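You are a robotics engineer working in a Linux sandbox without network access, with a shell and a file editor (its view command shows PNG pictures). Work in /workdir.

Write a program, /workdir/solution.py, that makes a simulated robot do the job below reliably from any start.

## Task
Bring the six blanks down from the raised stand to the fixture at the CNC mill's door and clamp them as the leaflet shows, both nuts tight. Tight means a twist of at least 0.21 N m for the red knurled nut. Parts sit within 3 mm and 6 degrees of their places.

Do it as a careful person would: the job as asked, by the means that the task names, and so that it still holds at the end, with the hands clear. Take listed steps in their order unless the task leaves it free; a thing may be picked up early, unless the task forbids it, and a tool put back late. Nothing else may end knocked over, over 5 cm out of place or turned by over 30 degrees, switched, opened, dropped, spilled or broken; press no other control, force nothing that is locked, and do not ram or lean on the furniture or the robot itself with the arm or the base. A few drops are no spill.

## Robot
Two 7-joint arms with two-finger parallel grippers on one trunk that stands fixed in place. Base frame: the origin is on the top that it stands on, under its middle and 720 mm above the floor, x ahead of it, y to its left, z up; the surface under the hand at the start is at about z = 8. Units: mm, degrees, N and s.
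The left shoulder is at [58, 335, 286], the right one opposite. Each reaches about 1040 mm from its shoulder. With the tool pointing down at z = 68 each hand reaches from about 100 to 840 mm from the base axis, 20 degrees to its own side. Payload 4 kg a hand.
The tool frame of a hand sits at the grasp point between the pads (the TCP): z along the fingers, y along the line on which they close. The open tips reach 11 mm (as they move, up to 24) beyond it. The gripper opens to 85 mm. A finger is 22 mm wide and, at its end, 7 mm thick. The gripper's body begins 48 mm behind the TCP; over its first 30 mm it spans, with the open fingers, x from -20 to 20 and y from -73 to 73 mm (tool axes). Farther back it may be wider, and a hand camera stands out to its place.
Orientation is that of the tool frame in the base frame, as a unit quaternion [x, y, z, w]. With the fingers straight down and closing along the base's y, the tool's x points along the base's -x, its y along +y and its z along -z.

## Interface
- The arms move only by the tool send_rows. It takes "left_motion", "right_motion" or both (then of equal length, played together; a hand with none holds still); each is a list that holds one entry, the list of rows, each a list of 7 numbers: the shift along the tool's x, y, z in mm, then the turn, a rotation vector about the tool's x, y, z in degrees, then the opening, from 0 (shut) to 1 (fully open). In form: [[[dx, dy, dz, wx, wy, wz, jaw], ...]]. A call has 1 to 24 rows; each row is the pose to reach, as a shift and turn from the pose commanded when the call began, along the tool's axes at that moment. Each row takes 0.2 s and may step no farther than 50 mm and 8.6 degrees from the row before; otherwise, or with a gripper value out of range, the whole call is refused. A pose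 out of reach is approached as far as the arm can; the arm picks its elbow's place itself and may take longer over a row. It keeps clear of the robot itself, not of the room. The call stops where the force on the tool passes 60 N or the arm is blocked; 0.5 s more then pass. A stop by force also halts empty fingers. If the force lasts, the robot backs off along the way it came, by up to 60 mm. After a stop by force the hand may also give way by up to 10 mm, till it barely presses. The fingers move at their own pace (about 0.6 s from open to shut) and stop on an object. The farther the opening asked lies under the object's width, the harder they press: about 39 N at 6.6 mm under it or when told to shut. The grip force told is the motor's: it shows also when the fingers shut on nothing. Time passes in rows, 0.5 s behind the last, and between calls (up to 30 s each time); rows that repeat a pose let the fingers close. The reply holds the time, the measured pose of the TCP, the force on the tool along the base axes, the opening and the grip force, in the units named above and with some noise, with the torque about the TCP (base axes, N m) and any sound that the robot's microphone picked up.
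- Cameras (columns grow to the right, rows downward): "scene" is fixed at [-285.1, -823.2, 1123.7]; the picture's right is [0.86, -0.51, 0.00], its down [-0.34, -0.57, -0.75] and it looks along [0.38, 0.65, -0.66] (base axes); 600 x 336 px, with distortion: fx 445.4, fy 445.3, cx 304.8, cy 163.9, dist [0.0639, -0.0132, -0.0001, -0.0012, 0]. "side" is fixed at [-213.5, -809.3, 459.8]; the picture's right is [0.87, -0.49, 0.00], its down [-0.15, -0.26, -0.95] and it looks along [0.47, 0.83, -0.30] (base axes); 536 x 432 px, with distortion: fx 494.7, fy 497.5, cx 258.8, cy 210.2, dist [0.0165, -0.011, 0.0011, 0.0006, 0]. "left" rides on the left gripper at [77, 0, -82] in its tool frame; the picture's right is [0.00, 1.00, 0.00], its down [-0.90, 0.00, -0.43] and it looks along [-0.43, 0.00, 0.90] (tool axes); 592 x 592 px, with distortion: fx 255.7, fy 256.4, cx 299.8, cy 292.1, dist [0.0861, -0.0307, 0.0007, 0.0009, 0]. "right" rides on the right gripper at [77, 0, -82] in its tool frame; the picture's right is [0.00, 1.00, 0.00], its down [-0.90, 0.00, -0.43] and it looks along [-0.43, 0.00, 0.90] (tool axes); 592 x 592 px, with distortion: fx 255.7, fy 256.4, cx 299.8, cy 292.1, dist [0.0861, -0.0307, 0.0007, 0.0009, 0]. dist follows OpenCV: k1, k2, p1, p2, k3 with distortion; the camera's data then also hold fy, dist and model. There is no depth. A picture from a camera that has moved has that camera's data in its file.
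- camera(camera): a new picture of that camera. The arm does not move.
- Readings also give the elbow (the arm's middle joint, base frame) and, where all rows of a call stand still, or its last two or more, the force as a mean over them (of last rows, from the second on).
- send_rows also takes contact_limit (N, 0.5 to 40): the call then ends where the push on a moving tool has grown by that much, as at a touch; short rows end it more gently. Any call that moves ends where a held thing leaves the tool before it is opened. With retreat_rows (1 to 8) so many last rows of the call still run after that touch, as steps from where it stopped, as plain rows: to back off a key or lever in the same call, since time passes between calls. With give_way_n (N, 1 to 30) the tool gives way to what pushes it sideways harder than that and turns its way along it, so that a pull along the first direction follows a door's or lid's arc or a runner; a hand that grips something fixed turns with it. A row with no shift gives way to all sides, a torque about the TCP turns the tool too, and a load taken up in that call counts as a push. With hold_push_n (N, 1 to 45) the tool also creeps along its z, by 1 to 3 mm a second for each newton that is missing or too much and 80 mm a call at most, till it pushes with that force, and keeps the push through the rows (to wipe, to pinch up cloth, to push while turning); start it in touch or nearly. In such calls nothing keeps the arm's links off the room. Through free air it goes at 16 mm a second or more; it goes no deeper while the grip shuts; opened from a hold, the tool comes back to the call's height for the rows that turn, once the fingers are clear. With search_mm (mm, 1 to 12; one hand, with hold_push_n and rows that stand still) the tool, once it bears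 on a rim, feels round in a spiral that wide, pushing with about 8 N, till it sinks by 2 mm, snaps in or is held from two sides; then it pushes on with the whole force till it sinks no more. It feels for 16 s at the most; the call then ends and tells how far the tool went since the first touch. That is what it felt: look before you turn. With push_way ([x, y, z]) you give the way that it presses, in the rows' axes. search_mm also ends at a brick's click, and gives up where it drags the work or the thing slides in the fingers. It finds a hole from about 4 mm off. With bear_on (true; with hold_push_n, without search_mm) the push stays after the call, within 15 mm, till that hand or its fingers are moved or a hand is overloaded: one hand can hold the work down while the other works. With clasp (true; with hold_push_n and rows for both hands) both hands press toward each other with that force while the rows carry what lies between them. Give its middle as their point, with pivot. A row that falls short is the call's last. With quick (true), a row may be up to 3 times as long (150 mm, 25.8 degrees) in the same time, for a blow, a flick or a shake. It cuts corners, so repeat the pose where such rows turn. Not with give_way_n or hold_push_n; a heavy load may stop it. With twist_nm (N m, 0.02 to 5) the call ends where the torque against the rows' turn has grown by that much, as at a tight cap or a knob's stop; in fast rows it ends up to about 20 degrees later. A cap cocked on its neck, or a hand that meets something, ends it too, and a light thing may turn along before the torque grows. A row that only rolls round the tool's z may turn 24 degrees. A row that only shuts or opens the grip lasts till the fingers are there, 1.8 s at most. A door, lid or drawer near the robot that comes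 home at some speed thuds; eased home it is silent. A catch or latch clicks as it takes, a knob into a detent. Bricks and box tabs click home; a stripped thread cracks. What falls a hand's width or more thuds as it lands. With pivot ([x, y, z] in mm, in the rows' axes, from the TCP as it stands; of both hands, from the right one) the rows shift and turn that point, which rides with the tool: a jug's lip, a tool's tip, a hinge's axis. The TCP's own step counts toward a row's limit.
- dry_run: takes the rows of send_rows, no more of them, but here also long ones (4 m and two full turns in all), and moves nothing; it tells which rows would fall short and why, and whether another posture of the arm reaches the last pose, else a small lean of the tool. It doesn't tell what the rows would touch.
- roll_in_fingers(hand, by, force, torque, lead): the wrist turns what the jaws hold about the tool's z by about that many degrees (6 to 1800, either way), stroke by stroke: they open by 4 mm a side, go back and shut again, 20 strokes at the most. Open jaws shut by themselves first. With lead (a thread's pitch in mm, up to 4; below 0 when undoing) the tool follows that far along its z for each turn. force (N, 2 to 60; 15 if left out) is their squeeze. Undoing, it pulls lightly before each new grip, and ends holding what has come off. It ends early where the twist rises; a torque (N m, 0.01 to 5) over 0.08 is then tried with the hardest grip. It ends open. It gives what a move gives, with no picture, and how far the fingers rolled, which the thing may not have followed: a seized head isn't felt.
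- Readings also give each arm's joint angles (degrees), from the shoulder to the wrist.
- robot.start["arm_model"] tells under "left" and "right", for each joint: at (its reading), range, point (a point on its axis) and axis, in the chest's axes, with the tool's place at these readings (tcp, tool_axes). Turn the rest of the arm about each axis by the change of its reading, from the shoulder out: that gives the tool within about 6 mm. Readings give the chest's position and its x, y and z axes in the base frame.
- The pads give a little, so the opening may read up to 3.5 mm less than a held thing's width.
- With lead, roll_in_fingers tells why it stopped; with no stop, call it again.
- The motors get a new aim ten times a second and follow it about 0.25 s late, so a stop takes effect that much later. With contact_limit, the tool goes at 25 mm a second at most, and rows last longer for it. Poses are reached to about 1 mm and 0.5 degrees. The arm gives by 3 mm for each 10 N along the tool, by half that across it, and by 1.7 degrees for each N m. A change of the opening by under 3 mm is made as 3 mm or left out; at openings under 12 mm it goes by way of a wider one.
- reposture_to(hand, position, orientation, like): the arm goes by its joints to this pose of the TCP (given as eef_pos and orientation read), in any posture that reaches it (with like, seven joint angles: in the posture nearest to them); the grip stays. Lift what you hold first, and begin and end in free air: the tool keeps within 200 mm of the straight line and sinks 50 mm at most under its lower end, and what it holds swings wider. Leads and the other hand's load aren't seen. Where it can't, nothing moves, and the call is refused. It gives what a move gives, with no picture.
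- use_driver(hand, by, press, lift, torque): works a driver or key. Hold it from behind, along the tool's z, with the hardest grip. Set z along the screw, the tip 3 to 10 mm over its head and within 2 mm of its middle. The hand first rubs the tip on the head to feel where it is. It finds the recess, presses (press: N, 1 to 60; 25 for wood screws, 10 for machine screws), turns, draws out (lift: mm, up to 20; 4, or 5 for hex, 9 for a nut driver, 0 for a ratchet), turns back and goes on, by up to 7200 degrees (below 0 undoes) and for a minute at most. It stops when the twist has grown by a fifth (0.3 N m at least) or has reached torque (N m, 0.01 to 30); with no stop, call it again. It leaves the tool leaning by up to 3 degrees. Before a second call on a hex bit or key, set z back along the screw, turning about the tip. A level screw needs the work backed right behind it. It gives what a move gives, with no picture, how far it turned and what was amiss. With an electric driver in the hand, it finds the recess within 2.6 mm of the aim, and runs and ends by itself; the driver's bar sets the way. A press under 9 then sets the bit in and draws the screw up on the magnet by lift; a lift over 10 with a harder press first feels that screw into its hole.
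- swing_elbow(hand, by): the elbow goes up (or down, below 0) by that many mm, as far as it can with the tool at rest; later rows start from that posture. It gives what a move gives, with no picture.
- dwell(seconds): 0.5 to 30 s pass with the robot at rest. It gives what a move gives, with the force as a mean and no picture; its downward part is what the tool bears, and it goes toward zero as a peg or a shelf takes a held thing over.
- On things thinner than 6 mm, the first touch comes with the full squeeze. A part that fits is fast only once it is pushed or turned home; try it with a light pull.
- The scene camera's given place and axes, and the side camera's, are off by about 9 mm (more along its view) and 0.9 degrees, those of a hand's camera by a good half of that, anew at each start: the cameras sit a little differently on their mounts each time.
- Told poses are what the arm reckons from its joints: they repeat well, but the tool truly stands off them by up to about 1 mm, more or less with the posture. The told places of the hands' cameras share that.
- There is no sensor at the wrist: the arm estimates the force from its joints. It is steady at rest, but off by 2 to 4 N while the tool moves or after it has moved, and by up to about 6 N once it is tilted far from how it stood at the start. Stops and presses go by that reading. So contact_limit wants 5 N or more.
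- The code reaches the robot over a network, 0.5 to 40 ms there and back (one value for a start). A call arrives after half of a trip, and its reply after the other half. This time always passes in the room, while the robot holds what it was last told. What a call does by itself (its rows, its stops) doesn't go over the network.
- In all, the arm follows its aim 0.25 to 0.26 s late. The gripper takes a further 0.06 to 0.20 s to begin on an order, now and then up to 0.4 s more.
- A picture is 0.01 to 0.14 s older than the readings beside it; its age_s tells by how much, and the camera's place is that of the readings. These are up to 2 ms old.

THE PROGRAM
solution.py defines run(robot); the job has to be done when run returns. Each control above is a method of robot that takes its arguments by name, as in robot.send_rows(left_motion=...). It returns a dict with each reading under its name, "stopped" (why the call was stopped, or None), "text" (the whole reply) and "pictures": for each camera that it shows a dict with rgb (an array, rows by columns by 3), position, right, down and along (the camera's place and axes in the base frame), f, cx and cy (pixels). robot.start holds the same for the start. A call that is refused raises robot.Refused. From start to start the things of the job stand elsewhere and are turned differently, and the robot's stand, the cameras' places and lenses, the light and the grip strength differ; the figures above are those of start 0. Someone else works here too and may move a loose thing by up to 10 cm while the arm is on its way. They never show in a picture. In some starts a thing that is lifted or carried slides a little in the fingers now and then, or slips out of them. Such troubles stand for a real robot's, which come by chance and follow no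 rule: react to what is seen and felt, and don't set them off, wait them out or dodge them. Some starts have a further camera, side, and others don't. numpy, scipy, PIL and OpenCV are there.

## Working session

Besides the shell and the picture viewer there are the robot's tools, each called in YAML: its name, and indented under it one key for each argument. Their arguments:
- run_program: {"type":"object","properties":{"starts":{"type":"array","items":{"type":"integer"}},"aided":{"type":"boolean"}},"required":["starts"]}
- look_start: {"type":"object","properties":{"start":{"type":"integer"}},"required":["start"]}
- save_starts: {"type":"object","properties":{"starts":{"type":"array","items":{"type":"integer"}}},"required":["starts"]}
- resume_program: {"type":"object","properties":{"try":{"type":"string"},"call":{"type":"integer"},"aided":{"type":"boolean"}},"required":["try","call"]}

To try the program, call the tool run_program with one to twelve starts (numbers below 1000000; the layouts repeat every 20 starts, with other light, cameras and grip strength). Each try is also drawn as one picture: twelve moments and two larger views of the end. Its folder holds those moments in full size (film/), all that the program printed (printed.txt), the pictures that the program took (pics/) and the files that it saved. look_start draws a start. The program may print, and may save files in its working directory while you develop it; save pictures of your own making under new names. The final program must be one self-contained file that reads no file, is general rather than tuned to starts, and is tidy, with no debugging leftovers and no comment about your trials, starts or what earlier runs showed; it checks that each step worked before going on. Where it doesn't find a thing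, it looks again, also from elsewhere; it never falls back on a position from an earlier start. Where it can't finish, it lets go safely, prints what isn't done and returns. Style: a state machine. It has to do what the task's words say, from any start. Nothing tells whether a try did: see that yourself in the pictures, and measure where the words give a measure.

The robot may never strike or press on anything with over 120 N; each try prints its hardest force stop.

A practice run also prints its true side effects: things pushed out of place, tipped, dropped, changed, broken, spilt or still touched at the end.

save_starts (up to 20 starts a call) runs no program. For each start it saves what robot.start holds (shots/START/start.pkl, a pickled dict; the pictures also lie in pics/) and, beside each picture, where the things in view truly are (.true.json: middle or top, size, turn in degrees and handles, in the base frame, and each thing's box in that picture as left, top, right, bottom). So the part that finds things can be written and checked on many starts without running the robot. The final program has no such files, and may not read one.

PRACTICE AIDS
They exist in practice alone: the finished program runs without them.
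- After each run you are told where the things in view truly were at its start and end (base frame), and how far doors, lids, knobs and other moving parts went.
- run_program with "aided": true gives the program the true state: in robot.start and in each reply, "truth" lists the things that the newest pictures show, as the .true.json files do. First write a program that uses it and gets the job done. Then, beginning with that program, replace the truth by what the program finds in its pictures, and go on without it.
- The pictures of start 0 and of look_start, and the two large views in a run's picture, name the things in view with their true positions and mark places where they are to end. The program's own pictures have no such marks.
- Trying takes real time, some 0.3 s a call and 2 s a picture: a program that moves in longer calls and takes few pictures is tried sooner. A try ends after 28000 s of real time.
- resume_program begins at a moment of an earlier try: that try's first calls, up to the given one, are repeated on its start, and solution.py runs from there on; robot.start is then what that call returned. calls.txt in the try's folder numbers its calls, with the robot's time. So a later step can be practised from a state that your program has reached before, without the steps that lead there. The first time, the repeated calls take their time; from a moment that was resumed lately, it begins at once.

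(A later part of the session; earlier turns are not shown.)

run_program:
  starts: [21,22,23,24,25,27,28,29,30,31,32,33]
  aided: true

```text
start 21: the program ran to its end; ended at 1416 s after 634 calls; force stops 0; side effects: none; picture: runs/010_start21/film.png
truly, at the start (base frame, mm): steel flange blank middle [204.0, 693.0, 111.0], turned -90.0 degrees; steel flange blank middle [204.0, 557.0, 111.0], turned -90.0 degrees; steel flange blank middle [276.0, 625.0, 111.0], turned -90.0 degrees; brass flange blank middle [204.0, 625.0, 111.0], turned -90.0 degrees; brass flange blank middle [276.0, 693.0, 111.0], turned -90.0 degrees; brass flange blank middle [276.0, 557.0, 111.0], turned -90.0 degrees; bell clamp middle [306.0, 57.0, 20.0], turned -70.0 degrees; bell clamp middle [194.0, 14.0, 20.0], turned -162.0 degrees; red knurled nut middle [179.0, 192.0, 10.0], turned 8.0 degrees; red knurled nut middle [-7.0, 114.0, 10.0], turned 98.0 degrees; leaflet middle [478.0, -174.0, 133.0], turned -98.0 degrees; bench mill door middle [408.0, 648.0, 229.0], slid to 305.0 (shut 0.0, open 305.0)
truly, at the end (base frame, mm): steel flange blank middle [195.0, 447.0, 78.0], turned -96.0 degrees; steel flange blank middle [249.0, 416.0, 78.0], turned -115.0 degrees; steel flange blank middle [194.0, 385.0, 78.0], turned -145.0 degrees; brass flange blank middle [249.0, 285.0, 78.0], turned -95.0 degrees; brass flange blank middle [195.0, 253.0, 78.0], turned 5.0 degrees; brass flange blank middle [195.0, 316.0, 78.0], turned -55.0 degrees; bell clamp middle [212.0, 284.0, 93.0], turned -49.0 degrees; bell clamp middle [213.0, 417.0, 93.0], turned -164.0 degrees; red knurled nut middle [213.0, 284.0, 123.0], turned -26.0 degrees; red knurled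 nut middle [213.0, 416.0, 123.0], turned 10.0 degrees; leaflet middle [478.0, -174.0, 133.0], turned -98.0 degrees; bench mill door middle [408.0, 648.0, 229.0], slid to 305.0 (shut 0.0, open 305.0)
truly, parts that move: bench mill door slides from 0 (shut) to 305 (open) mm: 305 at the start, 305 to 305 on the way, 305 at the end
3 14] el10  
  1397.7 r [ 213.2  283.9  127.7 -101.     0. ] w28.7 g25.4 F[-3.7 -0.6 -0.3] Tz-0.08 q[76 52  1 55  0 73  3] el4 {'twist_nm': 0.41000000000000003} ['stopped in row 6 (right hand): the torque grew by the amount asked']
  1399.7 r [213.2 283.6 127.7 -95.9   0. ] w29.6 g25.1 F[-3.9  0.9 -0.4] Tz0.1 q[76 52  0 55  1 73  8] el7  
  1400.9 r [ 213.2  283.7  127.7 -100.9   -0.1] w28.7 g25.0 F[-2.6 -0.9  1.1] Tz-0.07 q[76 52  0 55  0 73  3] el5 {'twist_nm': 0.31} ['stopped in row 4 (right hand): the torque grew by the amount asked']
  1402.6 r [ 213.2  283.6  127.6 -103.1    0. ] w29.2 g24.9 F[-3.3  0.5 -0.2] Tz0.14 q[76 52  1 55 -1 73  2] el4  
  1403.4 r [ 213.2  283.6  127.6 -103.4    0. ] w29.2 g24.9 F[-3.2  0.6  1.5] Tz0.08 q[76 52  1 55 -1 73  1] el4 {'twist_nm': 0.31} ['stopped in row 2 (right hand): the torque grew by the amount asked']
== RELEASE t=1403.4 call=619 wall=2745 knurled nut over the brass blanks
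  1404.3 r [ 213.2  283.6  127.6 -103.4    0. ] w34.3 g0.1 F[-3.1  0.7  1.3] Tz0.09 q[76 52  1 55 -1 73  1] el4  
  1405.9 r [ 213.5  283.1  187.6 -103.4    0. ] w34.3 g0.0 F[-2.5 -1.4 -1.3] Tz-0.03 q[76 50  0 49 -1 82  1] el6  
  1406.8 r [ 213.4  283.2  187.4 -103.4   -0.1] w47.3 g0.1 F[-2.4 -1.4 -0.8] Tz-0.01 q[76 50  1 48  0 82  1] el4  
== CHECK t=1406.8 call=622 wall=2749 knurled nut over the brass blanks
  PIC 52
  1408.2 r [ 195.1  205.5  207.9 -103.4    0. ] w85.2 g0.1 F[-2.3  0.8 -0.5] Tz-0.03 q[76 37  0 70  0 73  1] el7  
  PIC 53
  THERE False [0.2 0.9 0.3] eig0.000 m0.83t1 m0.00t0 knurl[212.6 415.6 127.9] tilt0@0 m0.00 <red k err[-0.4 -0.4 -0.1] t0>
  THERE True [-0.8 -0.5 -2.9] eig0.110 m0.94t0 m0.61t0 knurl[212.7 283.6 127.9] tilt0@0 m0.00 <red k err[-0.3 -0.4 -0.1] t0>
  1410.0 r [217.4 300.7 199.4 -94.5  24.7] w85.2 g0.1 F[-2.8 -0.3  0.6] Tz-0.11 q[69 34 -7 82 -2 39 13] el22  
  PIC 54
  THERE False [-0.4  3.2 -7. ] eig0.005 m0.83t1 m0.00t0 m0.78t0 knurl[212.6 415.6 127.9] tilt0@0 m0.00 <red k err[-0.4 -0.4 -0.1] t0>
  1412.2 r [239.1 241.6 210.  -49.9  10.1] w85.2 g0.1 F[-2.4 -0.2 -1. ] Tz0.02 q[ 59  41 -19  66   4  70  57] el50  
  PIC 55
  THERE True [ 0.2  0.6 -0.4] eig0.047 m0.83t1 m0.00t0 m0.78t0 m0.88t0 knurl[212.6 415.6 127.9] tilt0@0 m0.00 <red k err[-0.4 -0.4 -0.1] t0>
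== CHOOSE t=1412.2 call=632 wall=2766 
== FINISH t=1412.2 call=632 wall=2766 
  1415.7 r [ 278.  -240.8  300.3  -60.1    0.3] w85.2 g0.1 F[-2.5 -1.1 -1.4] Tz-0.14 q[ 18  -9  -3 113  -1  76  99] el2  
The fixture is loaded and both nuts are tight.

start 22: the program ran to its end; ended at 284 s after 155 calls; force stops 0; side effects: none; picture: runs/010_start22/film.png
truly, at the start (base frame, mm): steel flange blank middle [204.0, 693.0, 111.0], turned -90.0 degrees; steel flange blank middle [204.0, 557.0, 111.0], turned -90.0 degrees; steel flange blank middle [276.0, 625.0, 111.0], turned -90.0 degrees; brass flange blank middle [204.0, 625.0, 111.0], turned -90.0 degrees; brass flange blank middle [276.0, 693.0, 111.0], turned -90.0 degrees; brass flange blank middle [276.0, 557.0, 111.0], turned -90.0 degrees; bell clamp middle [244.0, 106.0, 20.0], turned 168.0 degrees; bell clamp middle [383.0, 121.0, 20.0], turned -70.0 degrees; red knurled nut middle [232.0, 190.0, 10.0], turned 156.0 degrees; red knurled nut middle [137.0, 45.0, 10.0], turned -50.0 degrees; bench mill door middle [408.0, 648.0, 229.0], slid to 305.0 (shut 0.0, open 305.0); leaflet middle [497.0, -180.0, 133.0], turned -100.0 degrees
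truly, at the end (base frame, mm): steel flange blank middle [204.0, 693.0, 111.0], turned -90.0 degrees; steel flange blank middle [249.0, 416.0, 78.0], turned -115.0 degrees; steel flange blank middle [195.0, 385.0, 78.0], turned -145.0 degrees; brass flange blank middle [204.0, 625.0, 111.0], turned -90.0 degrees; brass flange blank middle [276.0, 693.0, 111.0], turned -90.0 degrees; brass flange blank middle [276.0, 557.0, 111.0], turned -90.0 degrees; bell clamp middle [244.0, 106.0, 20.0], turned 168.0 degrees; bell clamp middle [383.0, 121.0, 20.0], turned -70.0 degrees; red knurled nut middle [232.0, 190.0, 10.0], turned 156.0 degrees; red knurled nut middle [137.0, 45.0, 10.0], turned -50.0 degrees; leaflet middle [497.0, -180.0, 133.0], turned -100.0 degrees; bench mill door middle [408.0, 648.0, 229.0], slid to 305.0 (shut 0.0, open 305.0)
truly, parts that move: bench mill door slides from 0 (shut) to 305 (open) mm: 305 at the start, 305 to 305 on the way, 305 at the end
all=424 steel blank 3
  178.7 r [ 235.3 -110.3  249.7  -29.8    0.1] w85.3 g0.1 F[-1.1  0.1  1.2] Tz0.15 q[114  -4  61 117   4  65  95] el26  
  PIC 40
  FOUND 13.0s 
== CHOOSE t=178.7 call=143 wall=443 steel blank 3
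== SEARCH t=178.7 call=143 wall=443 steel blank 3
  192.7 r [ 235.3 -110.4  250.9  -29.8    0. ] w85.3 g0.2 F[ 0.4 -0.7  1.5] Tz0.12 q[114  -5  60 117   5  65  94] el31  
  PIC 41
  FOUND 36.3s knurl[231.5 190.5  15. ] tilt0@-129 m0.97 <red k err[-0.5  0.5 -0. ] t0> | knurl[136.4  45.2  15. ] tilt0@99 m0.90 <red k err[-0.6  0.2  0. ] t0> | bell [244.1 106.5  35. ] tilt0@-114 m0.81 <bell  err[ 0.1  0.5 -0. ] t0> | bell [383.2 122.5  35. ] tilt0@-120 m0.75 <bell  err[ 0.2  1.5 -0. ] t0> | steel[ 452.5 -260.2   19.6] tilt82@-113 m0.57 <bell  err[  73.8 -371.2   -1.9] t0> | steel[407.3 188.1  34. ] tilt36@-151 m0.52 <bell  err[29.9 70.2  5.1] t0>
== CHOOSE t=192.7 call=146 wall=500 steel blank 3
CHOOSE: no steel blank is in sight and in reach
== RECOVER t=192.7 call=146 wall=500 steel blank 3
  223.7 r [ 235.  -110.6  250.7  -29.9    0.1] w85.3 g0.0 F[-1.  -0.4  0.5] Tz0.1 q[114  -4  60 117   4  66  95] el27  
  PIC 42
  FOUND 13.3s 
== CHOOSE t=223.7 call=148 wall=545 steel blank 3
== SEARCH t=223.7 call=148 wall=545 steel blank 3
  238.0 r [ 235.1 -110.5  249.6  -29.8    0.1] w85.3 g0.1 F[ 0.7 -1.  -0.2] Tz0.14 q[114  -4  60 117   4  65  95] el26  
  PIC 43
  FOUND 36.4s knurl[231.5 190.4  15. ] tilt0@-111 m0.97 <red k err[-0.5  0.4 -0. ] t0> | knurl[136.3  45.   15. ] tilt0@105 m0.95 <red k err[-0.7  0.   0. ] t0> | bell [244.  106.4  35. ] tilt0@-97 m0.80 <bell  err[ 0.   0.4 -0. ] t0> | bell [383.3 122.4  35. ] tilt0@-122 m0.75 <bell  err[ 0.3  1.4 -0. ] t0> | steel[ 58.5 -17.9  36. ] tilt18@-75 m0.54 <red k err[-79.4 -59.7  15.5] t0>
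== CHOOSE t=238.0 call=151 wall=602 steel blank 3
CHOOSE: no steel blank is in sight and in reach
== RECOVER t=238.0 call=151 wall=603 steel blank 3
  268.9 r [ 235.  -110.5  249.7  -29.8    0.1] w85.3 g0.1 F[ 0.7 -0.8  0. ] Tz0.15 q[114  -4  60 117   4  65  95] el26  
  PIC 44
  FOUND 13.0s 
== CHOOSE t=268.9 call=153 wall=650 steel blank 3
== FINISH t=268.9 call=153 wall=650 steel blank 3
  283.8 r [ 279.4 -240.4  299.8  -60.    -0.1] w85.3 g0.1 F[0.7 1.  1.2] Tz0.08 q[ 96 -22  51 115  17  80  70] el154  
Not done: steel blank 3; brass blank 1; brass blank 2; brass blank 3; bell clamp over the steel blanks; bell clamp over the brass blanks; knurled nut over the steel blanks; knurled nut over the brass blanks.

start 23: the program ran to its end; ended at 173 s after 290 calls; force stops 0; side effects: none; picture: runs/010_start23/film.png
truly, at the start (base frame, mm): steel flange blank middle [204.0, 693.0, 111.0], turned -90.0 degrees; steel flange blank middle [204.0, 557.0, 111.0], turned -90.0 degrees; steel flange blank middle [276.0, 625.0, 111.0], turned -90.0 degrees; brass flange blank middle [204.0, 625.0, 111.0], turned -90.0 degrees; brass flange blank middle [276.0, 693.0, 111.0], turned -90.0 degrees; brass flange blank middle [276.0, 557.0, 111.0], turned -90.0 degrees; bell clamp middle [262.0, 184.0, 20.0], turned 23.0 degrees; bell clamp middle [151.0, 14.0, 20.0], turned -156.0 degrees; red knurled nut middle [79.0, 165.0, 10.0], turned 52.0 degrees; red knurled nut middle [153.0, 104.0, 10.0], turned -88.0 degrees; leaflet middle [461.0, -185.0, 133.0], turned -102.0 degrees; bench mill door middle [408.0, 648.0, 229.0], slid to 305.0 (shut 0.0, open 305.0)
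truly, at the end (base frame, mm): steel flange blank middle [194.0, 447.0, 78.0], turned -95.0 degrees; steel flange blank middle [249.0, 416.0, 78.0], turned -115.0 degrees; steel flange blank middle [195.0, 385.0, 78.0], turned -145.0 degrees; brass flange blank middle [195.0, 253.0, 78.0], turned 15.0 degrees; brass flange blank middle [276.0, 693.0, 111.0], turned -90.0 degrees; brass flange blank middle [276.0, 557.0, 111.0], turned -90.0 degrees; bell clamp middle [262.0, 184.0, 20.0], turned 23.0 degrees; bell clamp middle [151.0, 14.0, 20.0], turned -156.0 degrees; red knurled nut middle [79.0, 165.0, 10.0], turned 52.0 degrees; red knurled nut middle [153.0, 104.0, 10.0], turned -88.0 degrees; leaflet middle [461.0, -185.0, 133.0], turned -102.0 degrees; bench mill door middle [408.0, 648.0, 229.0], slid to 305.0 (shut 0.0, open 305.0)
truly, parts that move: bench mill door slides from 0 (shut) to 305 (open) mm: 305 at the start, 305 to 305 on the way, 305 at the end
reaches the last pose)
   DRY left hand would fall short: row 1, 2, 3, 4 (row 1: the arm would meet the robot's body; short by 27.0 mm and 5.0 degrees; another posture of the arm reaches the last pose)
   DRY left hand would fall short: row 1, 2, 3, 4 (row 1: the arm would meet the robot's body; short by 26.0 mm and 3.0 degrees; another posture of the arm reaches the last pose)
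   DRY left hand would fall short: row 1, 2, 3, 4 (row 1: the arm would meet the robot's body; short by 29.0 mm and 0.0 degrees; another posture of the arm reaches the last pose)
   DRY left hand would fall short: row 1, 2, 3 (row 1: the arm would meet the robot's body; short by 22.0 mm and 0.0 degrees; another posture of the arm reaches the last pose)
   DRY left hand would fall short: row 1, 2, 3, 4, 5 (row 1: the arm would meet the robot's body; short by 25.0 mm and 0.0 degrees; another posture of the arm reaches the last pose)
   DRY left hand would fall short: row 1, 2, 3, 4 (row 1: the arm would meet the robot's body; short by 27.0 mm and 6.0 degrees; another posture of the arm reaches the last pose)
   DRY left hand would fall short: row 1, 2, 3, 4 (row 1: the arm would meet the robot's body; short by 30.0 mm and 5.0 degrees; another posture of the arm reaches the last pose)
   DRY left hand would fall short: row 1, 2, 3 (row 1: the arm would meet the robot's body; short by 22.0 mm and 8.0 degrees; another posture of the arm reaches the last pose)
   DRY left hand would fall short: row 1, 2, 3, 4, 5 (row 1: the arm would meet the robot's body; short by 25.0 mm and 4.0 degrees; another posture of the arm reaches the last pose)
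CHECK: no clear way for the left hand
== RECOVER t=164.8 call=285 wall=464 brass blank 1
  166.8 l [200.4 171.7 167.4 -85.6  17. ] w85.2 g0.0 F[-1.   2.1  1.4] Tz0.0 q[-86 -89 -40 124 -41 117 -44] el553  
  PIC 51
  FOUND 0.5s knurl[ 77.5 164.   15. ] tilt0@-155 m0.97 <red k err[-1.5 -1.  -0. ] t0> | knurl[151.9 103.   15. ] tilt0@-119 m0.93 <red k err[-1.1 -1.  -0. ] t0> | bell [261.  182.5  35. ] tilt0@-15 m0.86 <bell  err[-1.  -1.5  0. ] t0>
== CHOOSE t=166.8 call=287 wall=469 brass blank 1
== FINISH t=166.8 call=287 wall=469 brass blank 1
  172.5 l [ 97.8 819.8 288.4 150.1   0.1] w85.2 g0.1 F[ 0.  -0.7  0.5] Tz-0.04 q[-104   29  -31   73   14   82  104] el70  
Not done: brass blank 1; brass blank 2; brass blank 3; bell clamp over the steel blanks; bell clamp over the brass blanks; knurled nut over the steel blanks; knurled nut over the brass blanks.

start 24: the program ran to its end; ended at 766 s after 395 calls; force stops 0; side effects: none; picture: runs/010_start24/film.png
truly, at the start (base frame, mm): steel flange blank middle [204.0, 593.0, 111.0], turned -90.0 degrees; steel flange blank middle [204.0, 457.0, 111.0], turned -90.0 degrees; steel flange blank middle [276.0, 525.0, 111.0], turned -90.0 degrees; brass flange blank middle [204.0, 525.0, 111.0], turned -90.0 degrees; brass flange blank middle [276.0, 593.0, 111.0], turned -90.0 degrees; brass flange blank middle [276.0, 457.0, 111.0], turned -90.0 degrees; bell clamp middle [220.0, 62.0, 20.0], turned 114.0 degrees; bell clamp middle [165.0, -106.0, 20.0], turned 70.0 degrees; red knurled nut middle [156.0, 39.0, 10.0], turned 18.0 degrees; red knurled nut middle [167.0, -20.0, 10.0], turned -109.0 degrees; bench mill door middle [409.0, 548.0, 229.0], slid to 305.0 (shut 0.0, open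 305.0)
truly, at the end (base frame, mm): steel flange blank middle [195.0, 347.0, 78.0], turned -135.0 degrees; steel flange blank middle [195.0, 285.0, 78.0], turned -69.0 degrees; steel flange blank middle [249.0, 316.0, 78.0], turned -125.0 degrees; brass flange blank middle [195.0, 215.0, 78.0], turned -169.0 degrees; brass flange blank middle [195.0, 153.0, 78.0], turned -17.0 degrees; brass flange blank middle [249.0, 184.0, 78.0], turned -160.0 degrees; bell clamp middle [213.0, 316.0, 93.0], turned 114.0 degrees; bell clamp middle [212.0, 184.0, 93.0], turned 66.0 degrees; red knurled nut middle [213.0, 184.0, 123.0], turned -10.0 degrees; red knurled nut middle [213.0, 316.0, 123.0], turned -161.0 degrees; leaflet middle [458.0, -269.0, 133.0], turned -100.0 degrees; bench mill door middle [409.0, 548.0, 229.0], slid to 305.0 (shut 0.0, open 305.0)
truly, parts that move: bench mill door slides from 0 (shut) to 305 (open) mm: 305 at the start, 305 to 305 on the way, 305 at the end
'stopped in row 3 (right hand): the torque grew by the amount asked']
== TIGHTEN t=739.7 call=377 wall=1402 knurled nut over the brass blanks
  742.4 r [213.5 183.8 128.  -32.3   0.1] w30.1 g44.8 F[-0.6 -1.7  0.4] Tz0.1 q[79 39 11 82 -8 60 81] el23  
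  745.5 r [213.  184.  128.  -54.5   0.2] w29.1 g44.6 F[-0.3 -0.4 -0.7] Tz0.1 q[ 83  40  17  82 -13  60  62] el40 {'twist_nm': 0.41000000000000003} ['stopped in row 10 (right hand): the torque grew by the amount asked']
  747.4 r [212.8 184.2 128.  -39.2   0.1] w30.1 g44.7 F[ 0.2 -1.1 -0.1] Tz-0.08 q[80 39 13 82 -9 60 75] el28  
  750.2 r [212.9 184.2 128.  -56.9   0. ] w29.1 g45.0 F[0.9 1.4 0. ] Tz-0.08 q[ 83  40  16  82 -12  60  59] el39 {'twist_nm': 0.41000000000000003} ['stopped in row 8 (right hand): the torque grew by the amount asked']
  752.7 r [212.8 184.3 127.8 -46.4   0. ] w29.4 g45.1 F[ 0.1 -0.3 -0.5] Tz-0.12 q[ 81  39  13  81 -10  60  68] el29  
  754.3 r [213.1 184.  127.8 -55.8   0.1] w28.8 g44.8 F[-1.2 -0.7  0.2] Tz-0.17 q[ 82  39  15  82 -11  60  60] el35 {'twist_nm': 0.41000000000000003} ['stopped in row 5 (right hand): the torque grew by the amount asked']
== RELEASE t=754.3 call=383 wall=1441 knurled nut over the brass blanks
  755.4 r [213.1 184.  127.7 -55.3   0.1] w34.7 g0.0 F[-0.8 -0.8 -0.1] Tz0.03 q[ 82  39  15  82 -11  60  60] el35  
  757.0 r [212.8 184.3 188.1 -55.3   0.1] w34.7 g0.2 F[ 0.5  0.7 -0.9] Tz0.04 q[82 36 15 76 -9 69 59] el30  
  758.3 r [212.8 184.3 188.1 -55.3   0.1] w48.0 g0.1 F[ 0.7  0.8 -1. ] Tz0.04 q[ 82  36  15  76 -10  69  59] el30  
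== CHECK t=758.3 call=386 wall=1447 knurled nut over the brass blanks
  PIC 60
  759.8 r [258.7 118.9 207.9 -55.3   0.2] w84.9 g0.1 F[-0.3  1.1  0.8] Tz-0.09 q[76 29 16 85 -9 68 66] el31  
  PIC 61
  THERE False [0.3 0.4 0.3] eig0.000 m0.89t1 m0.00t0 knurl[213.3 316.1 127.9] tilt0@0 m0.00 <red k err[ 0.3  0.1 -0.1] t0>
  THERE True [-1.   1.3  3.2] eig0.116 m0.80t1 m0.66t0 knurl[213.2 184.1 127.9] tilt0@0 m0.00 <red k err[ 0.2  0.1 -0.1] t0>
  762.2 r [218.  199.9 199.9 -95.   25. ] w84.9 g0.0 F[-0.9 -2.1 -2.4] Tz0.07 q[ 84  23  20 103 -28  34  38] el37  
  PIC 62
  THERE True [ 0.  -0.3  1. ] eig0.045 m0.89t1 m0.00t0 m0.80t0 knurl[213.3 316.1 127.9] tilt0@0 m0.00 <red k err[ 0.3  0.1 -0.1] t0>
== CHOOSE t=762.2 call=393 wall=1458 
== FINISH t=762.2 call=393 wall=1458 
  765.5 r [ 279.4 -240.2  299.5  -60.     0.2] w84.9 g0.0 F[-0.2  0.   0.3] Tz0.11 q[ 63 -12  33 114   7  77  88] el62  
The fixture is loaded and both nuts are tight.

start 25: the program ran to its end; ended at 717 s after 354 calls; force stops 0; side effects: none; picture: runs/010_start25/film.png
truly, at the start (base frame, mm): steel flange blank middle [204.0, 643.0, 111.0], turned -90.0 degrees; steel flange blank middle [204.0, 507.0, 111.0], turned -90.0 degrees; steel flange blank middle [276.0, 575.0, 111.0], turned -90.0 degrees; brass flange blank middle [204.0, 575.0, 111.0], turned -90.0 degrees; brass flange blank middle [276.0, 643.0, 111.0], turned -90.0 degrees; brass flange blank middle [276.0, 507.0, 111.0], turned -90.0 degrees; bell clamp middle [361.0, 107.0, 20.0], turned 173.0 degrees; bell clamp middle [200.0, -41.0, 20.0], turned 174.0 degrees; red knurled nut middle [247.0, 79.0, 10.0], turned 114.0 degrees; red knurled nut middle [140.0, 92.0, 10.0], turned 52.0 degrees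; bench mill door middle [408.0, 598.0, 229.0], slid to 305.0 (shut 0.0, open 305.0)
truly, at the end (base frame, mm): steel flange blank middle [195.0, 397.0, 78.0], turned -110.0 degrees; steel flange blank middle [249.0, 366.0, 78.0], turned -105.0 degrees; steel flange blank middle [194.0, 335.0, 78.0], turned -155.0 degrees; brass flange blank middle [249.0, 234.0, 78.0], turned -100.0 degrees; brass flange blank middle [195.0, 203.0, 78.0], turned 5.0 degrees; brass flange blank middle [195.0, 266.0, 78.0], turned -85.0 degrees; bell clamp middle [213.0, 234.0, 93.0], turned -178.0 degrees; bell clamp middle [212.0, 366.0, 93.0], turned 164.0 degrees; red knurled nut middle [213.0, 234.0, 123.0], turned 83.0 degrees; red knurled nut middle [213.0, 366.0, 123.0], turned 20.0 degrees; leaflet middle [532.0, -234.0, 133.0], turned -103.0 degrees; bench mill door middle [408.0, 598.0, 229.0], slid to 305.0 (shut 0.0, open 305.0)
truly, parts that move: bench mill door slides from 0 (shut) to 305 (open) mm: 305 at the start, 305 to 305 on the way, 305 at the end
.7 r [212.9 234.4 127.9 -71.6   0.2] w29.9 g29.5 F[ 0.  -1.2  1.3] Tz-0.1 q[ 84  46  18  70 -14  66  43] el40 {'twist_nm': 0.41000000000000003} 
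  694.5 r [213.1 234.2 127.5 -44.3   0.1] w29.6 g29.6 F[-0.8 -3.5  1.7] Tz-0.1 q[80 45 10 70 -8 66 66] el20  
  696.1 r [212.3 235.2 127.8 -53.4   0.3] w29.1 g29.7 F[-1.2 -0.2  2.2] Tz-0.21 q[ 82  45  13  70 -11  66  59] el30 {'twist_nm': 0.41000000000000003} ['stopped in row 5 (right hand): the torque grew by the amount asked']
  698.4 r [213.  234.2 128.2 -50.7   0.1] w29.1 g29.8 F[ 1.  -1.   0.6] Tz-0.12 q[ 81  45  13  70 -10  66  61] el28  
  699.6 r [212.6 234.8 128.2 -54.9   0.1] w29.1 g30.1 F[0.7 0.6 1.2] Tz-0.19 q[ 82  45  14  70 -10  66  57] el29 {'twist_nm': 0.41000000000000003} ['stopped in row 3 (right hand): the torque grew by the amount asked']
  702.3 r [213.1 234.  127.5 -29.9  -0.1] w29.6 g30.1 F[-1.3 -0.7  1.5] Tz-0.1 q[78 45  7 70 -5 66 79] el11  
  705.5 r [212.6 234.5 127.5 -54.1   0. ] w29.1 g29.9 F[-0.8 -1.2  1.9] Tz-0.19 q[ 81  45  13  70 -10  66  58] el28 {'twist_nm': 0.41000000000000003} ['stopped in row 11 (right hand): the torque grew by the amount asked']
== RELEASE t=705.5 call=342 wall=1335 knurled nut over the brass blanks
  706.7 r [212.6 234.5 127.5 -53.6   0. ] w34.3 g0.0 F[ 0.3 -0.6  1. ] Tz-0.05 q[ 81  45  13  70 -10  66  58] el28  
  708.2 r [212.5 234.7 188.1 -53.6   0. ] w34.1 g0.0 F[-0.4 -1.2  2.2] Tz-0.31 q[81 42 13 64 -9 75 57] el24  
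  709.3 r [212.5 234.7 188.2 -53.6   0. ] w47.3 g0.1 F[-0.4 -1.3  2.2] Tz-0.3 q[81 42 13 64 -9 75 57] el24  
== CHECK t=709.3 call=345 wall=1341 knurled nut over the brass blanks
  PIC 49
  710.8 r [259.9 170.2 208.  -53.6   0.1] w85.3 g0.0 F[-0.7 -0.7  0.6] Tz-0.2 q[76 35 14 74 -9 72 65] el28  
  PIC 50
  THERE False [0.2 0.4 0.3] eig0.000 m0.89t1 m0.00t0 knurl[212.7 366.3 127.9] tilt0@0 m0.00 <red k err[-0.3  0.3 -0.1] t0>
  THERE True [-0.2  0.7  0.6] eig0.124 m0.87t1 m0.74t0 knurl[212.9 234.3 127.9] tilt0@0 m0.00 <red k err[-0.1  0.3 -0.1] t0>
  713.2 r [217.7 249.7 199.8 -95.1  25. ] w85.3 g0.0 F[-2.2 -1.9  2.7] Tz-0.22 q[ 83  28  17  94 -25  37  32] el34  
  PIC 51
  THERE True [ 0.1 -0.1  0.7] eig0.048 m0.89t1 m0.00t0 m0.81t1 knurl[212.7 366.3 127.9] tilt0@0 m0.00 <red k err[-0.3  0.3 -0.1] t0>
== CHOOSE t=713.2 call=352 wall=1351 
== FINISH t=713.2 call=352 wall=1351 
  717.0 r [ 280.6 -239.1  300.8  -60.    -0.2] w85.3 g0.0 F[-0.3 -0.8  0.5] Tz-0.2 q[ 61 -12  30 114   6  76  88] el57  
The fixture is loaded and both nuts are tight.

start 27: the program ran to its end; ended at 1138 s after 466 calls; force stops 0; side effects: none; picture: runs/010_start27/film.png
truly, at the start (base frame, mm): steel flange blank middle [204.0, 643.0, 111.0], turned -90.0 degrees; steel flange blank middle [204.0, 507.0, 111.0], turned -90.0 degrees; steel flange blank middle [276.0, 575.0, 111.0], turned -90.0 degrees; brass flange blank middle [204.0, 575.0, 111.0], turned -90.0 degrees; brass flange blank middle [276.0, 643.0, 111.0], turned -90.0 degrees; brass flange blank middle [276.0, 507.0, 111.0], turned -90.0 degrees; bell clamp middle [364.0, 93.0, 20.0], turned -86.0 degrees; bell clamp middle [266.0, 11.0, 20.0], turned 17.0 degrees; red knurled nut middle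 [205.0, 143.0, 10.0], turned 46.0 degrees; red knurled nut middle [92.0, 92.0, 10.0], turned -177.0 degrees; bench mill door middle [409.0, 598.0, 229.0], slid to 305.0 (shut 0.0, open 305.0)
truly, at the end (base frame, mm): steel flange blank middle [195.0, 397.0, 78.0], turned -110.0 degrees; steel flange blank middle [249.0, 366.0, 78.0], turned -104.0 degrees; steel flange blank middle [195.0, 335.0, 78.0], turned -155.0 degrees; brass flange blank middle [249.0, 234.0, 78.0], turned -100.0 degrees; brass flange blank middle [195.0, 203.0, 78.0], turned -20.0 degrees; brass flange blank middle [195.0, 266.0, 78.0], turned -80.0 degrees; bell clamp middle [213.0, 235.0, 93.0], turned -75.0 degrees; bell clamp middle [212.0, 367.0, 93.0], turned 17.0 degrees; red knurled nut middle [213.0, 234.0, 123.0], turned 24.0 degrees; red knurled nut middle [213.0, 366.0, 123.0], turned 141.0 degrees; leaflet middle [474.0, -235.0, 133.0], turned -101.0 degrees; bench mill door middle [409.0, 598.0, 229.0], slid to 305.0 (shut 0.0, open 305.0)
truly, parts that move: bench mill door slides from 0 (shut) to 305 (open) mm: 305 at the start, 305 to 305 on the way, 305 at the end
3  
  1113.2 r [213.6 235.2 127.7 -71.4   0.1] w29.6 g28.9 F[-1.9 -2.7  0.3] Tz0.13 q[ 82  46  15  69 -11  66  42] el32 {'twist_nm': 0.41000000000000003} 
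  1115.8 r [213.3 235.3 128.3 -43.6   0. ] w29.6 g29.1 F[-3.2 -1.2  0.5] Tz-0.14 q[79 45  9 69 -7 66 66] el17  
  1117.2 r [213.7 234.8 128.3 -52.1   0.1] w29.2 g28.5 F[-2.  -0.2 -0.3] Tz-0.16 q[80 45 10 69 -8 66 59] el20 {'twist_nm': 0.41000000000000003} ['stopped in row 5 (right hand): the torque grew by the amount asked']
  1119.2 r [212.9 235.6 128.3 -50.4   0.1] w28.9 g28.8 F[-2.  -0.3  0. ] Tz-0.18 q[80 45 10 69 -8 66 60] el19  
  1120.1 r [212.8 235.8 128.3 -52.2   0.1] w29.2 g28.7 F[-1.9 -1.2 -0.6] Tz-0.22 q[80 45 10 69 -8 66 58] el20 {'twist_nm': 0.41000000000000003} ['stopped in row 3 (right hand): the torque grew by the amount asked']
  1122.5 r [213.9 234.8 127.8 -29.5   0. ] w29.6 g28.9 F[-2.7 -2.2  1.5] Tz-0.01 q[76 45  4 69 -3 66 78] el4  
  1126.6 r [213.2 235.5 127.8 -53.1   0.1] w29.2 g29.0 F[-1.5 -2.7 -0.4] Tz-0.22 q[80 45 10 69 -8 66 57] el20 {'twist_nm': 0.41000000000000003} ['stopped in row 11 (right hand): the torque grew by the amount asked']
== RELEASE t=1126.6 call=454 wall=2200 knurled nut over the brass blanks
  1127.5 r [213.1 235.5 127.7 -52.5  -0.1] w34.5 g0.0 F[-0.7 -1.8 -1.2] Tz-0.11 q[80 45 10 69 -8 66 58] el20  
  1129.0 r [213.3 235.2 188.2 -52.5  -0.1] w34.5 g0.1 F[-2.4  0.   0.2] Tz-0.13 q[79 42 10 64 -6 75 57] el16  
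  1130.0 r [213.4 235.4 188.1 -52.5   0.1] w47.2 g0.1 F[-1.2  0.1  0.2] Tz0.03 q[79 42  9 63 -7 75 57] el15  
== CHECK t=1130.0 call=457 wall=2205 knurled nut over the brass blanks
  PIC 51
  1131.4 r [261.9 171.6 207.7 -52.5  -0. ] w85.2 g0.2 F[-2.  -0.3 -0.1] Tz-0.06 q[74 35 11 74 -6 72 64] el20  
  PIC 52
  THERE False [ 0.2 -0.   0. ] eig0.000 m0.89t1 m0.00t0 knurl[213.4 367.3 127.9] tilt0@0 m0.00 <red k err[ 0.4  1.3 -0.1] t0>
  THERE True [-0.6  0.5  2.2] eig0.108 m0.78t1 m0.69t0 knurl[213.5 235.3 127.9] tilt0@0 m0.00 <red k err[ 0.5  1.3 -0.1] t0>
  1133.9 r [219.2 250.7 200.3 -95.1  24.8] w85.2 g0.0 F[-0.3 -0.1 -1.4] Tz-0.05 q[ 81  28  14  93 -22  37  30] el27  
  PIC 53
  THERE True [ 0.2 -0.2 -0.1] eig0.039 m0.89t1 m0.00t0 m0.90t0 knurl[213.4 367.3 127.9] tilt0@0 m0.00 <red k err[ 0.4  1.3 -0.1] t0>
== CHOOSE t=1133.9 call=464 wall=2215 
== FINISH t=1133.9 call=464 wall=2215 
  1137.6 r [ 279.6 -241.   299.8  -60.2    0.1] w85.2 g0.0 F[-1.6 -1.3  0. ] Tz-0.08 q[ 56 -12  28 114   6  76  90] el52  
The fixture is loaded and both nuts are tight.

start 28: the program ran to its end; ended at 873 s after 442 calls; force stops 0; side effects: none; picture: runs/010_start28/film.png
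truly, at the start (base frame, mm): steel flange blank middle [204.0, 693.0, 111.0], turned -90.0 degrees; steel flange blank middle [204.0, 557.0, 111.0], turned -90.0 degrees; steel flange blank middle [276.0, 625.0, 111.0], turned -90.0 degrees; brass flange blank middle [204.0, 625.0, 111.0], turned -90.0 degrees; brass flange blank middle [276.0, 693.0, 111.0], turned -90.0 degrees; brass flange blank middle [276.0, 557.0, 111.0], turned -90.0 degrees; bell clamp middle [379.0, 162.0, 20.0], turned -30.0 degrees; bell clamp middle [282.0, 66.0, 20.0], turned -50.0 degrees; red knurled nut middle [271.0, 173.0, 10.0], turned -48.0 degrees; red knurled nut middle [185.0, 115.0, 10.0], turned 135.0 degrees; bench mill door middle [408.0, 648.0, 229.0], slid to 305.0 (shut 0.0, open 305.0); leaflet middle [468.0, -189.0, 133.0], turned -102.0 degrees
truly, at the end (base frame, mm): steel flange blank middle [195.0, 447.0, 78.0], turned -95.0 degrees; steel flange blank middle [249.0, 416.0, 78.0], turned -115.0 degrees; steel flange blank middle [195.0, 385.0, 78.0], turned -144.0 degrees; brass flange blank middle [249.0, 284.0, 78.0], turned -95.0 degrees; brass flange blank middle [195.0, 253.0, 78.0], turned 6.0 degrees; brass flange blank middle [195.0, 316.0, 78.0], turned -156.0 degrees; bell clamp middle [213.0, 285.0, 93.0], turned 96.0 degrees; bell clamp middle [212.0, 416.0, 93.0], turned -54.0 degrees; red knurled nut middle [213.0, 284.0, 123.0], turned -60.0 degrees; red knurled nut middle [213.0, 416.0, 123.0], turned 107.0 degrees; leaflet middle [468.0, -189.0, 133.0], turned -102.0 degrees; bench mill door middle [408.0, 648.0, 229.0], slid to 305.0 (shut 0.0, open 305.0)
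truly, parts that move: bench mill door slides from 0 (shut) to 305 (open) mm: 305 at the start, 305 to 305 on the way, 305 at the end
 Tz-0.01 q[ 85  53  22  56 -18  75   7] el47 {'twist_nm': 0.41000000000000003} ['stopped in row 6 (right hand): the torque grew by the amount asked']
  854.2 r [ 212.4  283.8  128.5 -103.3   -0.1] w29.2 g24.4 F[ 2.7 -0.9  1.8] Tz-0.11 q[ 85  53  22  55 -18  75  10] el45  
  855.3 r [ 212.5  283.8  128.2 -105.8   -0.1] w29.2 g24.2 F[ 1.2 -1.4  2.1] Tz-0.01 q[ 85  53  22  55 -18  75   8] el47 {'twist_nm': 0.41000000000000003} ['stopped in row 3 (right hand): the torque grew by the amount asked']
  857.4 r [212.5 283.7 128.3 -82.1  -0.1] w29.7 g24.1 F[ 1.7 -1.   0.7] Tz-0.01 q[ 83  52  16  55 -13  74  29] el32  
  860.8 r [ 212.4  283.6  128.2 -108.8   -0.2] w29.2 g24.4 F[-0.6 -2.6  4.3] Tz0.16 q[ 84  53  21  55 -17  75   5] el43 {'twist_nm': 0.41000000000000003} ['stopped in row 12 (right hand): the torque grew by the amount asked']
== RELEASE t=860.8 call=427 wall=1800 knurled nut over the brass blanks
  861.7 r [ 212.4  283.5  128.1 -108.8   -0.2] w34.5 g0.1 F[-0.7 -2.   3.7] Tz0.09 q[ 84  53  21  55 -17  75   5] el43  
  863.2 r [ 211.7  283.7  188.5 -108.8   -0.2] w34.5 g0.1 F[ 0. -1. -1.] Tz-0.05 q[ 84  50  21  48 -16  83   3] el37  
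  864.2 r [ 212.8  283.5  188.  -108.8   -0.2] w47.6 g0.0 F[-1.3 -1.1  1.3] Tz0.02 q[ 84  50  21  48 -16  84   3] el39  
== CHECK t=864.2 call=430 wall=1805 knurled nut over the brass blanks
  PIC 55
  865.6 r [ 186.6  207.2  208.2 -108.8   -0.2] w85.1 g0.0 F[0.6 1.2 1.9] Tz0.05 q[ 89  38  22  70 -14  75   4] el48  
  PIC 56
  THERE False [0.  0.7 0.2] eig0.000 m0.87t1 m0.00t0 knurl[211.7 415.3 127.9] tilt0@0 m0.00 <red k err[-1.3 -0.7 -0.1] t0>
  THERE True [-0.4 -0.5 -1.5] eig0.108 m0.87t1 m0.69t0 knurl[212.1 283.3 127.9] tilt0@0 m0.00 <red k err[-0.9 -0.7 -0.1] t0>
  867.5 r [218.9 302.2 200.4 -95.   25. ] w85.1 g0.1 F[ 0.1 -1.9  2.6] Tz-0.14 q[ 81  34  13  83 -20  41  26] el25  
  PIC 57
  THERE False [-0.4  1.6 -3.5] eig0.008 m0.87t1 m0.00t0 m0.80t0 knurl[211.7 415.3 127.9] tilt0@0 m0.00 <red k err[-1.3 -0.7 -0.1] t0>
  869.8 r [238.9 242.  209.4 -49.6  10.5] w85.1 g0.1 F[-1.1 -0.5  1.2] Tz0.05 q[ 68  39   2  66 -11  70  67] el2  
  PIC 58
  THERE True [ 0.1 -0.   0.8] eig0.058 m0.87t1 m0.00t0 m0.80t0 m0.93t0 knurl[211.7 415.3 127.9] tilt0@0 m0.00 <red k err[-1.3 -0.7 -0.1] t0>
== CHOOSE t=869.8 call=440 wall=1820 
== FINISH t=869.8 call=440 wall=1820 
  873.3 r [ 278.8 -239.6  302.4  -60.    -0.1] w85.1 g0.0 F[-0.9 -0.3  1.3] Tz-0.19 q[ 47 -11  20 114   4  77  92] el38  
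The fixture is loaded and both nuts are tight.

start 29: the program ran to its end; ended at 281 s after 216 calls; force stops 0; side effects: none; picture: runs/010_start29/film.png
truly, at the start (base frame, mm): steel flange blank middle [204.0, 693.0, 111.0], turned -90.0 degrees; steel flange blank middle [204.0, 557.0, 111.0], turned -90.0 degrees; steel flange blank middle [276.0, 625.0, 111.0], turned -90.0 degrees; brass flange blank middle [204.0, 625.0, 111.0], turned -90.0 degrees; brass flange blank middle [276.0, 693.0, 111.0], turned -90.0 degrees; brass flange blank middle [276.0, 557.0, 111.0], turned -90.0 degrees; bell clamp middle [169.0, 29.0, 20.0], turned -5.0 degrees; bell clamp middle [379.0, 8.0, 20.0], turned 58.0 degrees; red knurled nut middle [164.0, 161.0, 10.0], turned -139.0 degrees; red knurled nut middle [24.0, 83.0, 10.0], turned -100.0 degrees; bench mill door middle [409.0, 648.0, 229.0], slid to 305.0 (shut 0.0, open 305.0)
truly, at the end (base frame, mm): steel flange blank middle [195.0, 447.0, 78.0], turned -95.0 degrees; steel flange blank middle [249.0, 416.0, 78.0], turned -115.0 degrees; steel flange blank middle [195.0, 384.0, 78.0], turned -145.0 degrees; brass flange blank middle [249.0, 284.0, 78.0], turned -95.0 degrees; brass flange blank middle [195.0, 253.0, 78.0], turned 4.0 degrees; brass flange blank middle [195.0, 316.0, 78.0], turned -55.0 degrees; bell clamp middle [213.0, 417.0, 93.0], turned -5.0 degrees; bell clamp middle [379.0, 8.0, 20.0], turned 58.0 degrees; red knurled nut middle [164.0, 161.0, 10.0], turned -139.0 degrees; red knurled nut middle [24.0, 83.0, 10.0], turned -100.0 degrees; bench mill door middle [409.0, 648.0, 229.0], slid to 305.0 (shut 0.0, open 305.0); leaflet middle [563.0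, -184.0, 133.0], turned -100.0 degrees
truly, parts that move: bench mill door slides from 0 (shut) to 305 (open) mm: 305 at the start, 305 to 305 on the way, 305 at the end
0.4 230.2 -89.7  20. ] w84.8 g0.1 F[-1.2 -1.   2.2] Tz-0.01 q[ 98  37  50  81 -44  61  50] el120  
  PIC 48
  FOUND 2.6s knurl[163. 161.  15.] tilt0@-124 m0.99 <red k err[-1. -0. -0.] t0> | steel[194.5 384.   89. ] tilt0@-76 m0.87 <steel err[-0.5 -0.  -0. ] t0> | brass[248.2 285.2  89. ] tilt0@140 m0.86 <brass err[-0.8  1.2  0. ] t0> | steel[196.3 315.1 101. ] tilt0@-161 m0.82 <brass err[ 1.3 -0.9 12. ] t0> | bell [212.2 417.3 108. ] tilt0@-130 m0.70 <bell  err[-0.8  0.3  0. ] t0> | steel[249.  411.9 101. ] tilt0@-90 m0.57 <steel err[-0.  -4.1 12. ] t0>
== CHOOSE t=264.4 call=209 wall=565 bell clamp over the brass blanks
== SEARCH t=264.4 call=209 wall=565 bell clamp over the brass blanks
  268.1 r [234.4 261.2 230.1 -90.2  20. ] w84.8 g0.1 F[-1.  -0.8  2.1] Tz-0.02 q[ 98  37  50  81 -44  61  49] el120  
  PIC 49
  FOUND 4.9s knurl[163.2 161.   15. ] tilt0@-122 m0.99 <red k err[-0.8 -0.  -0. ] t0> | brass[248.4 285.2  89. ] tilt0@131 m0.91 <brass err[-0.6  1.2  0. ] t0> | steel[194.9 384.1  89. ] tilt0@-50 m0.89 <steel err[-0.1  0.1 -0. ] t0> | bell [377.7   9.5  37.5] tilt3@134 m0.82 <bell  err[-0.8  1.   2.5] t0> | brass[195.9 315.3  89. ] tilt0@-13 m0.77 <brass err[ 0.9 -0.7 -0. ] t0> | steel[248.7 416.5  89. ] tilt0@-114 m0.73 <steel err[-0.3  0.5 -0. ] t0> | bell [212.3 417.3 108. ] tilt0@-173 m0.70 <bell  err[-0.7  0.3  0. ] t0> | steel[194.8 447.4  89. ] tilt0@120 m0.68 <steel err[-0.2  0.4 -0. ] t0>
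== CHOOSE t=268.1 call=212 wall=578 bell clamp over the brass blanks
CHOOSE: no bell clamp is in sight and in reach
== RECOVER t=268.1 call=212 wall=578 bell clamp over the brass blanks
  274.2 r [234.5 261.2 230.1 -90.2  20. ] w84.8 g0.1 F[-1.  -0.8  2. ] Tz-0.02 q[ 98  37  50  81 -44  61  49] el120  
  PIC 50
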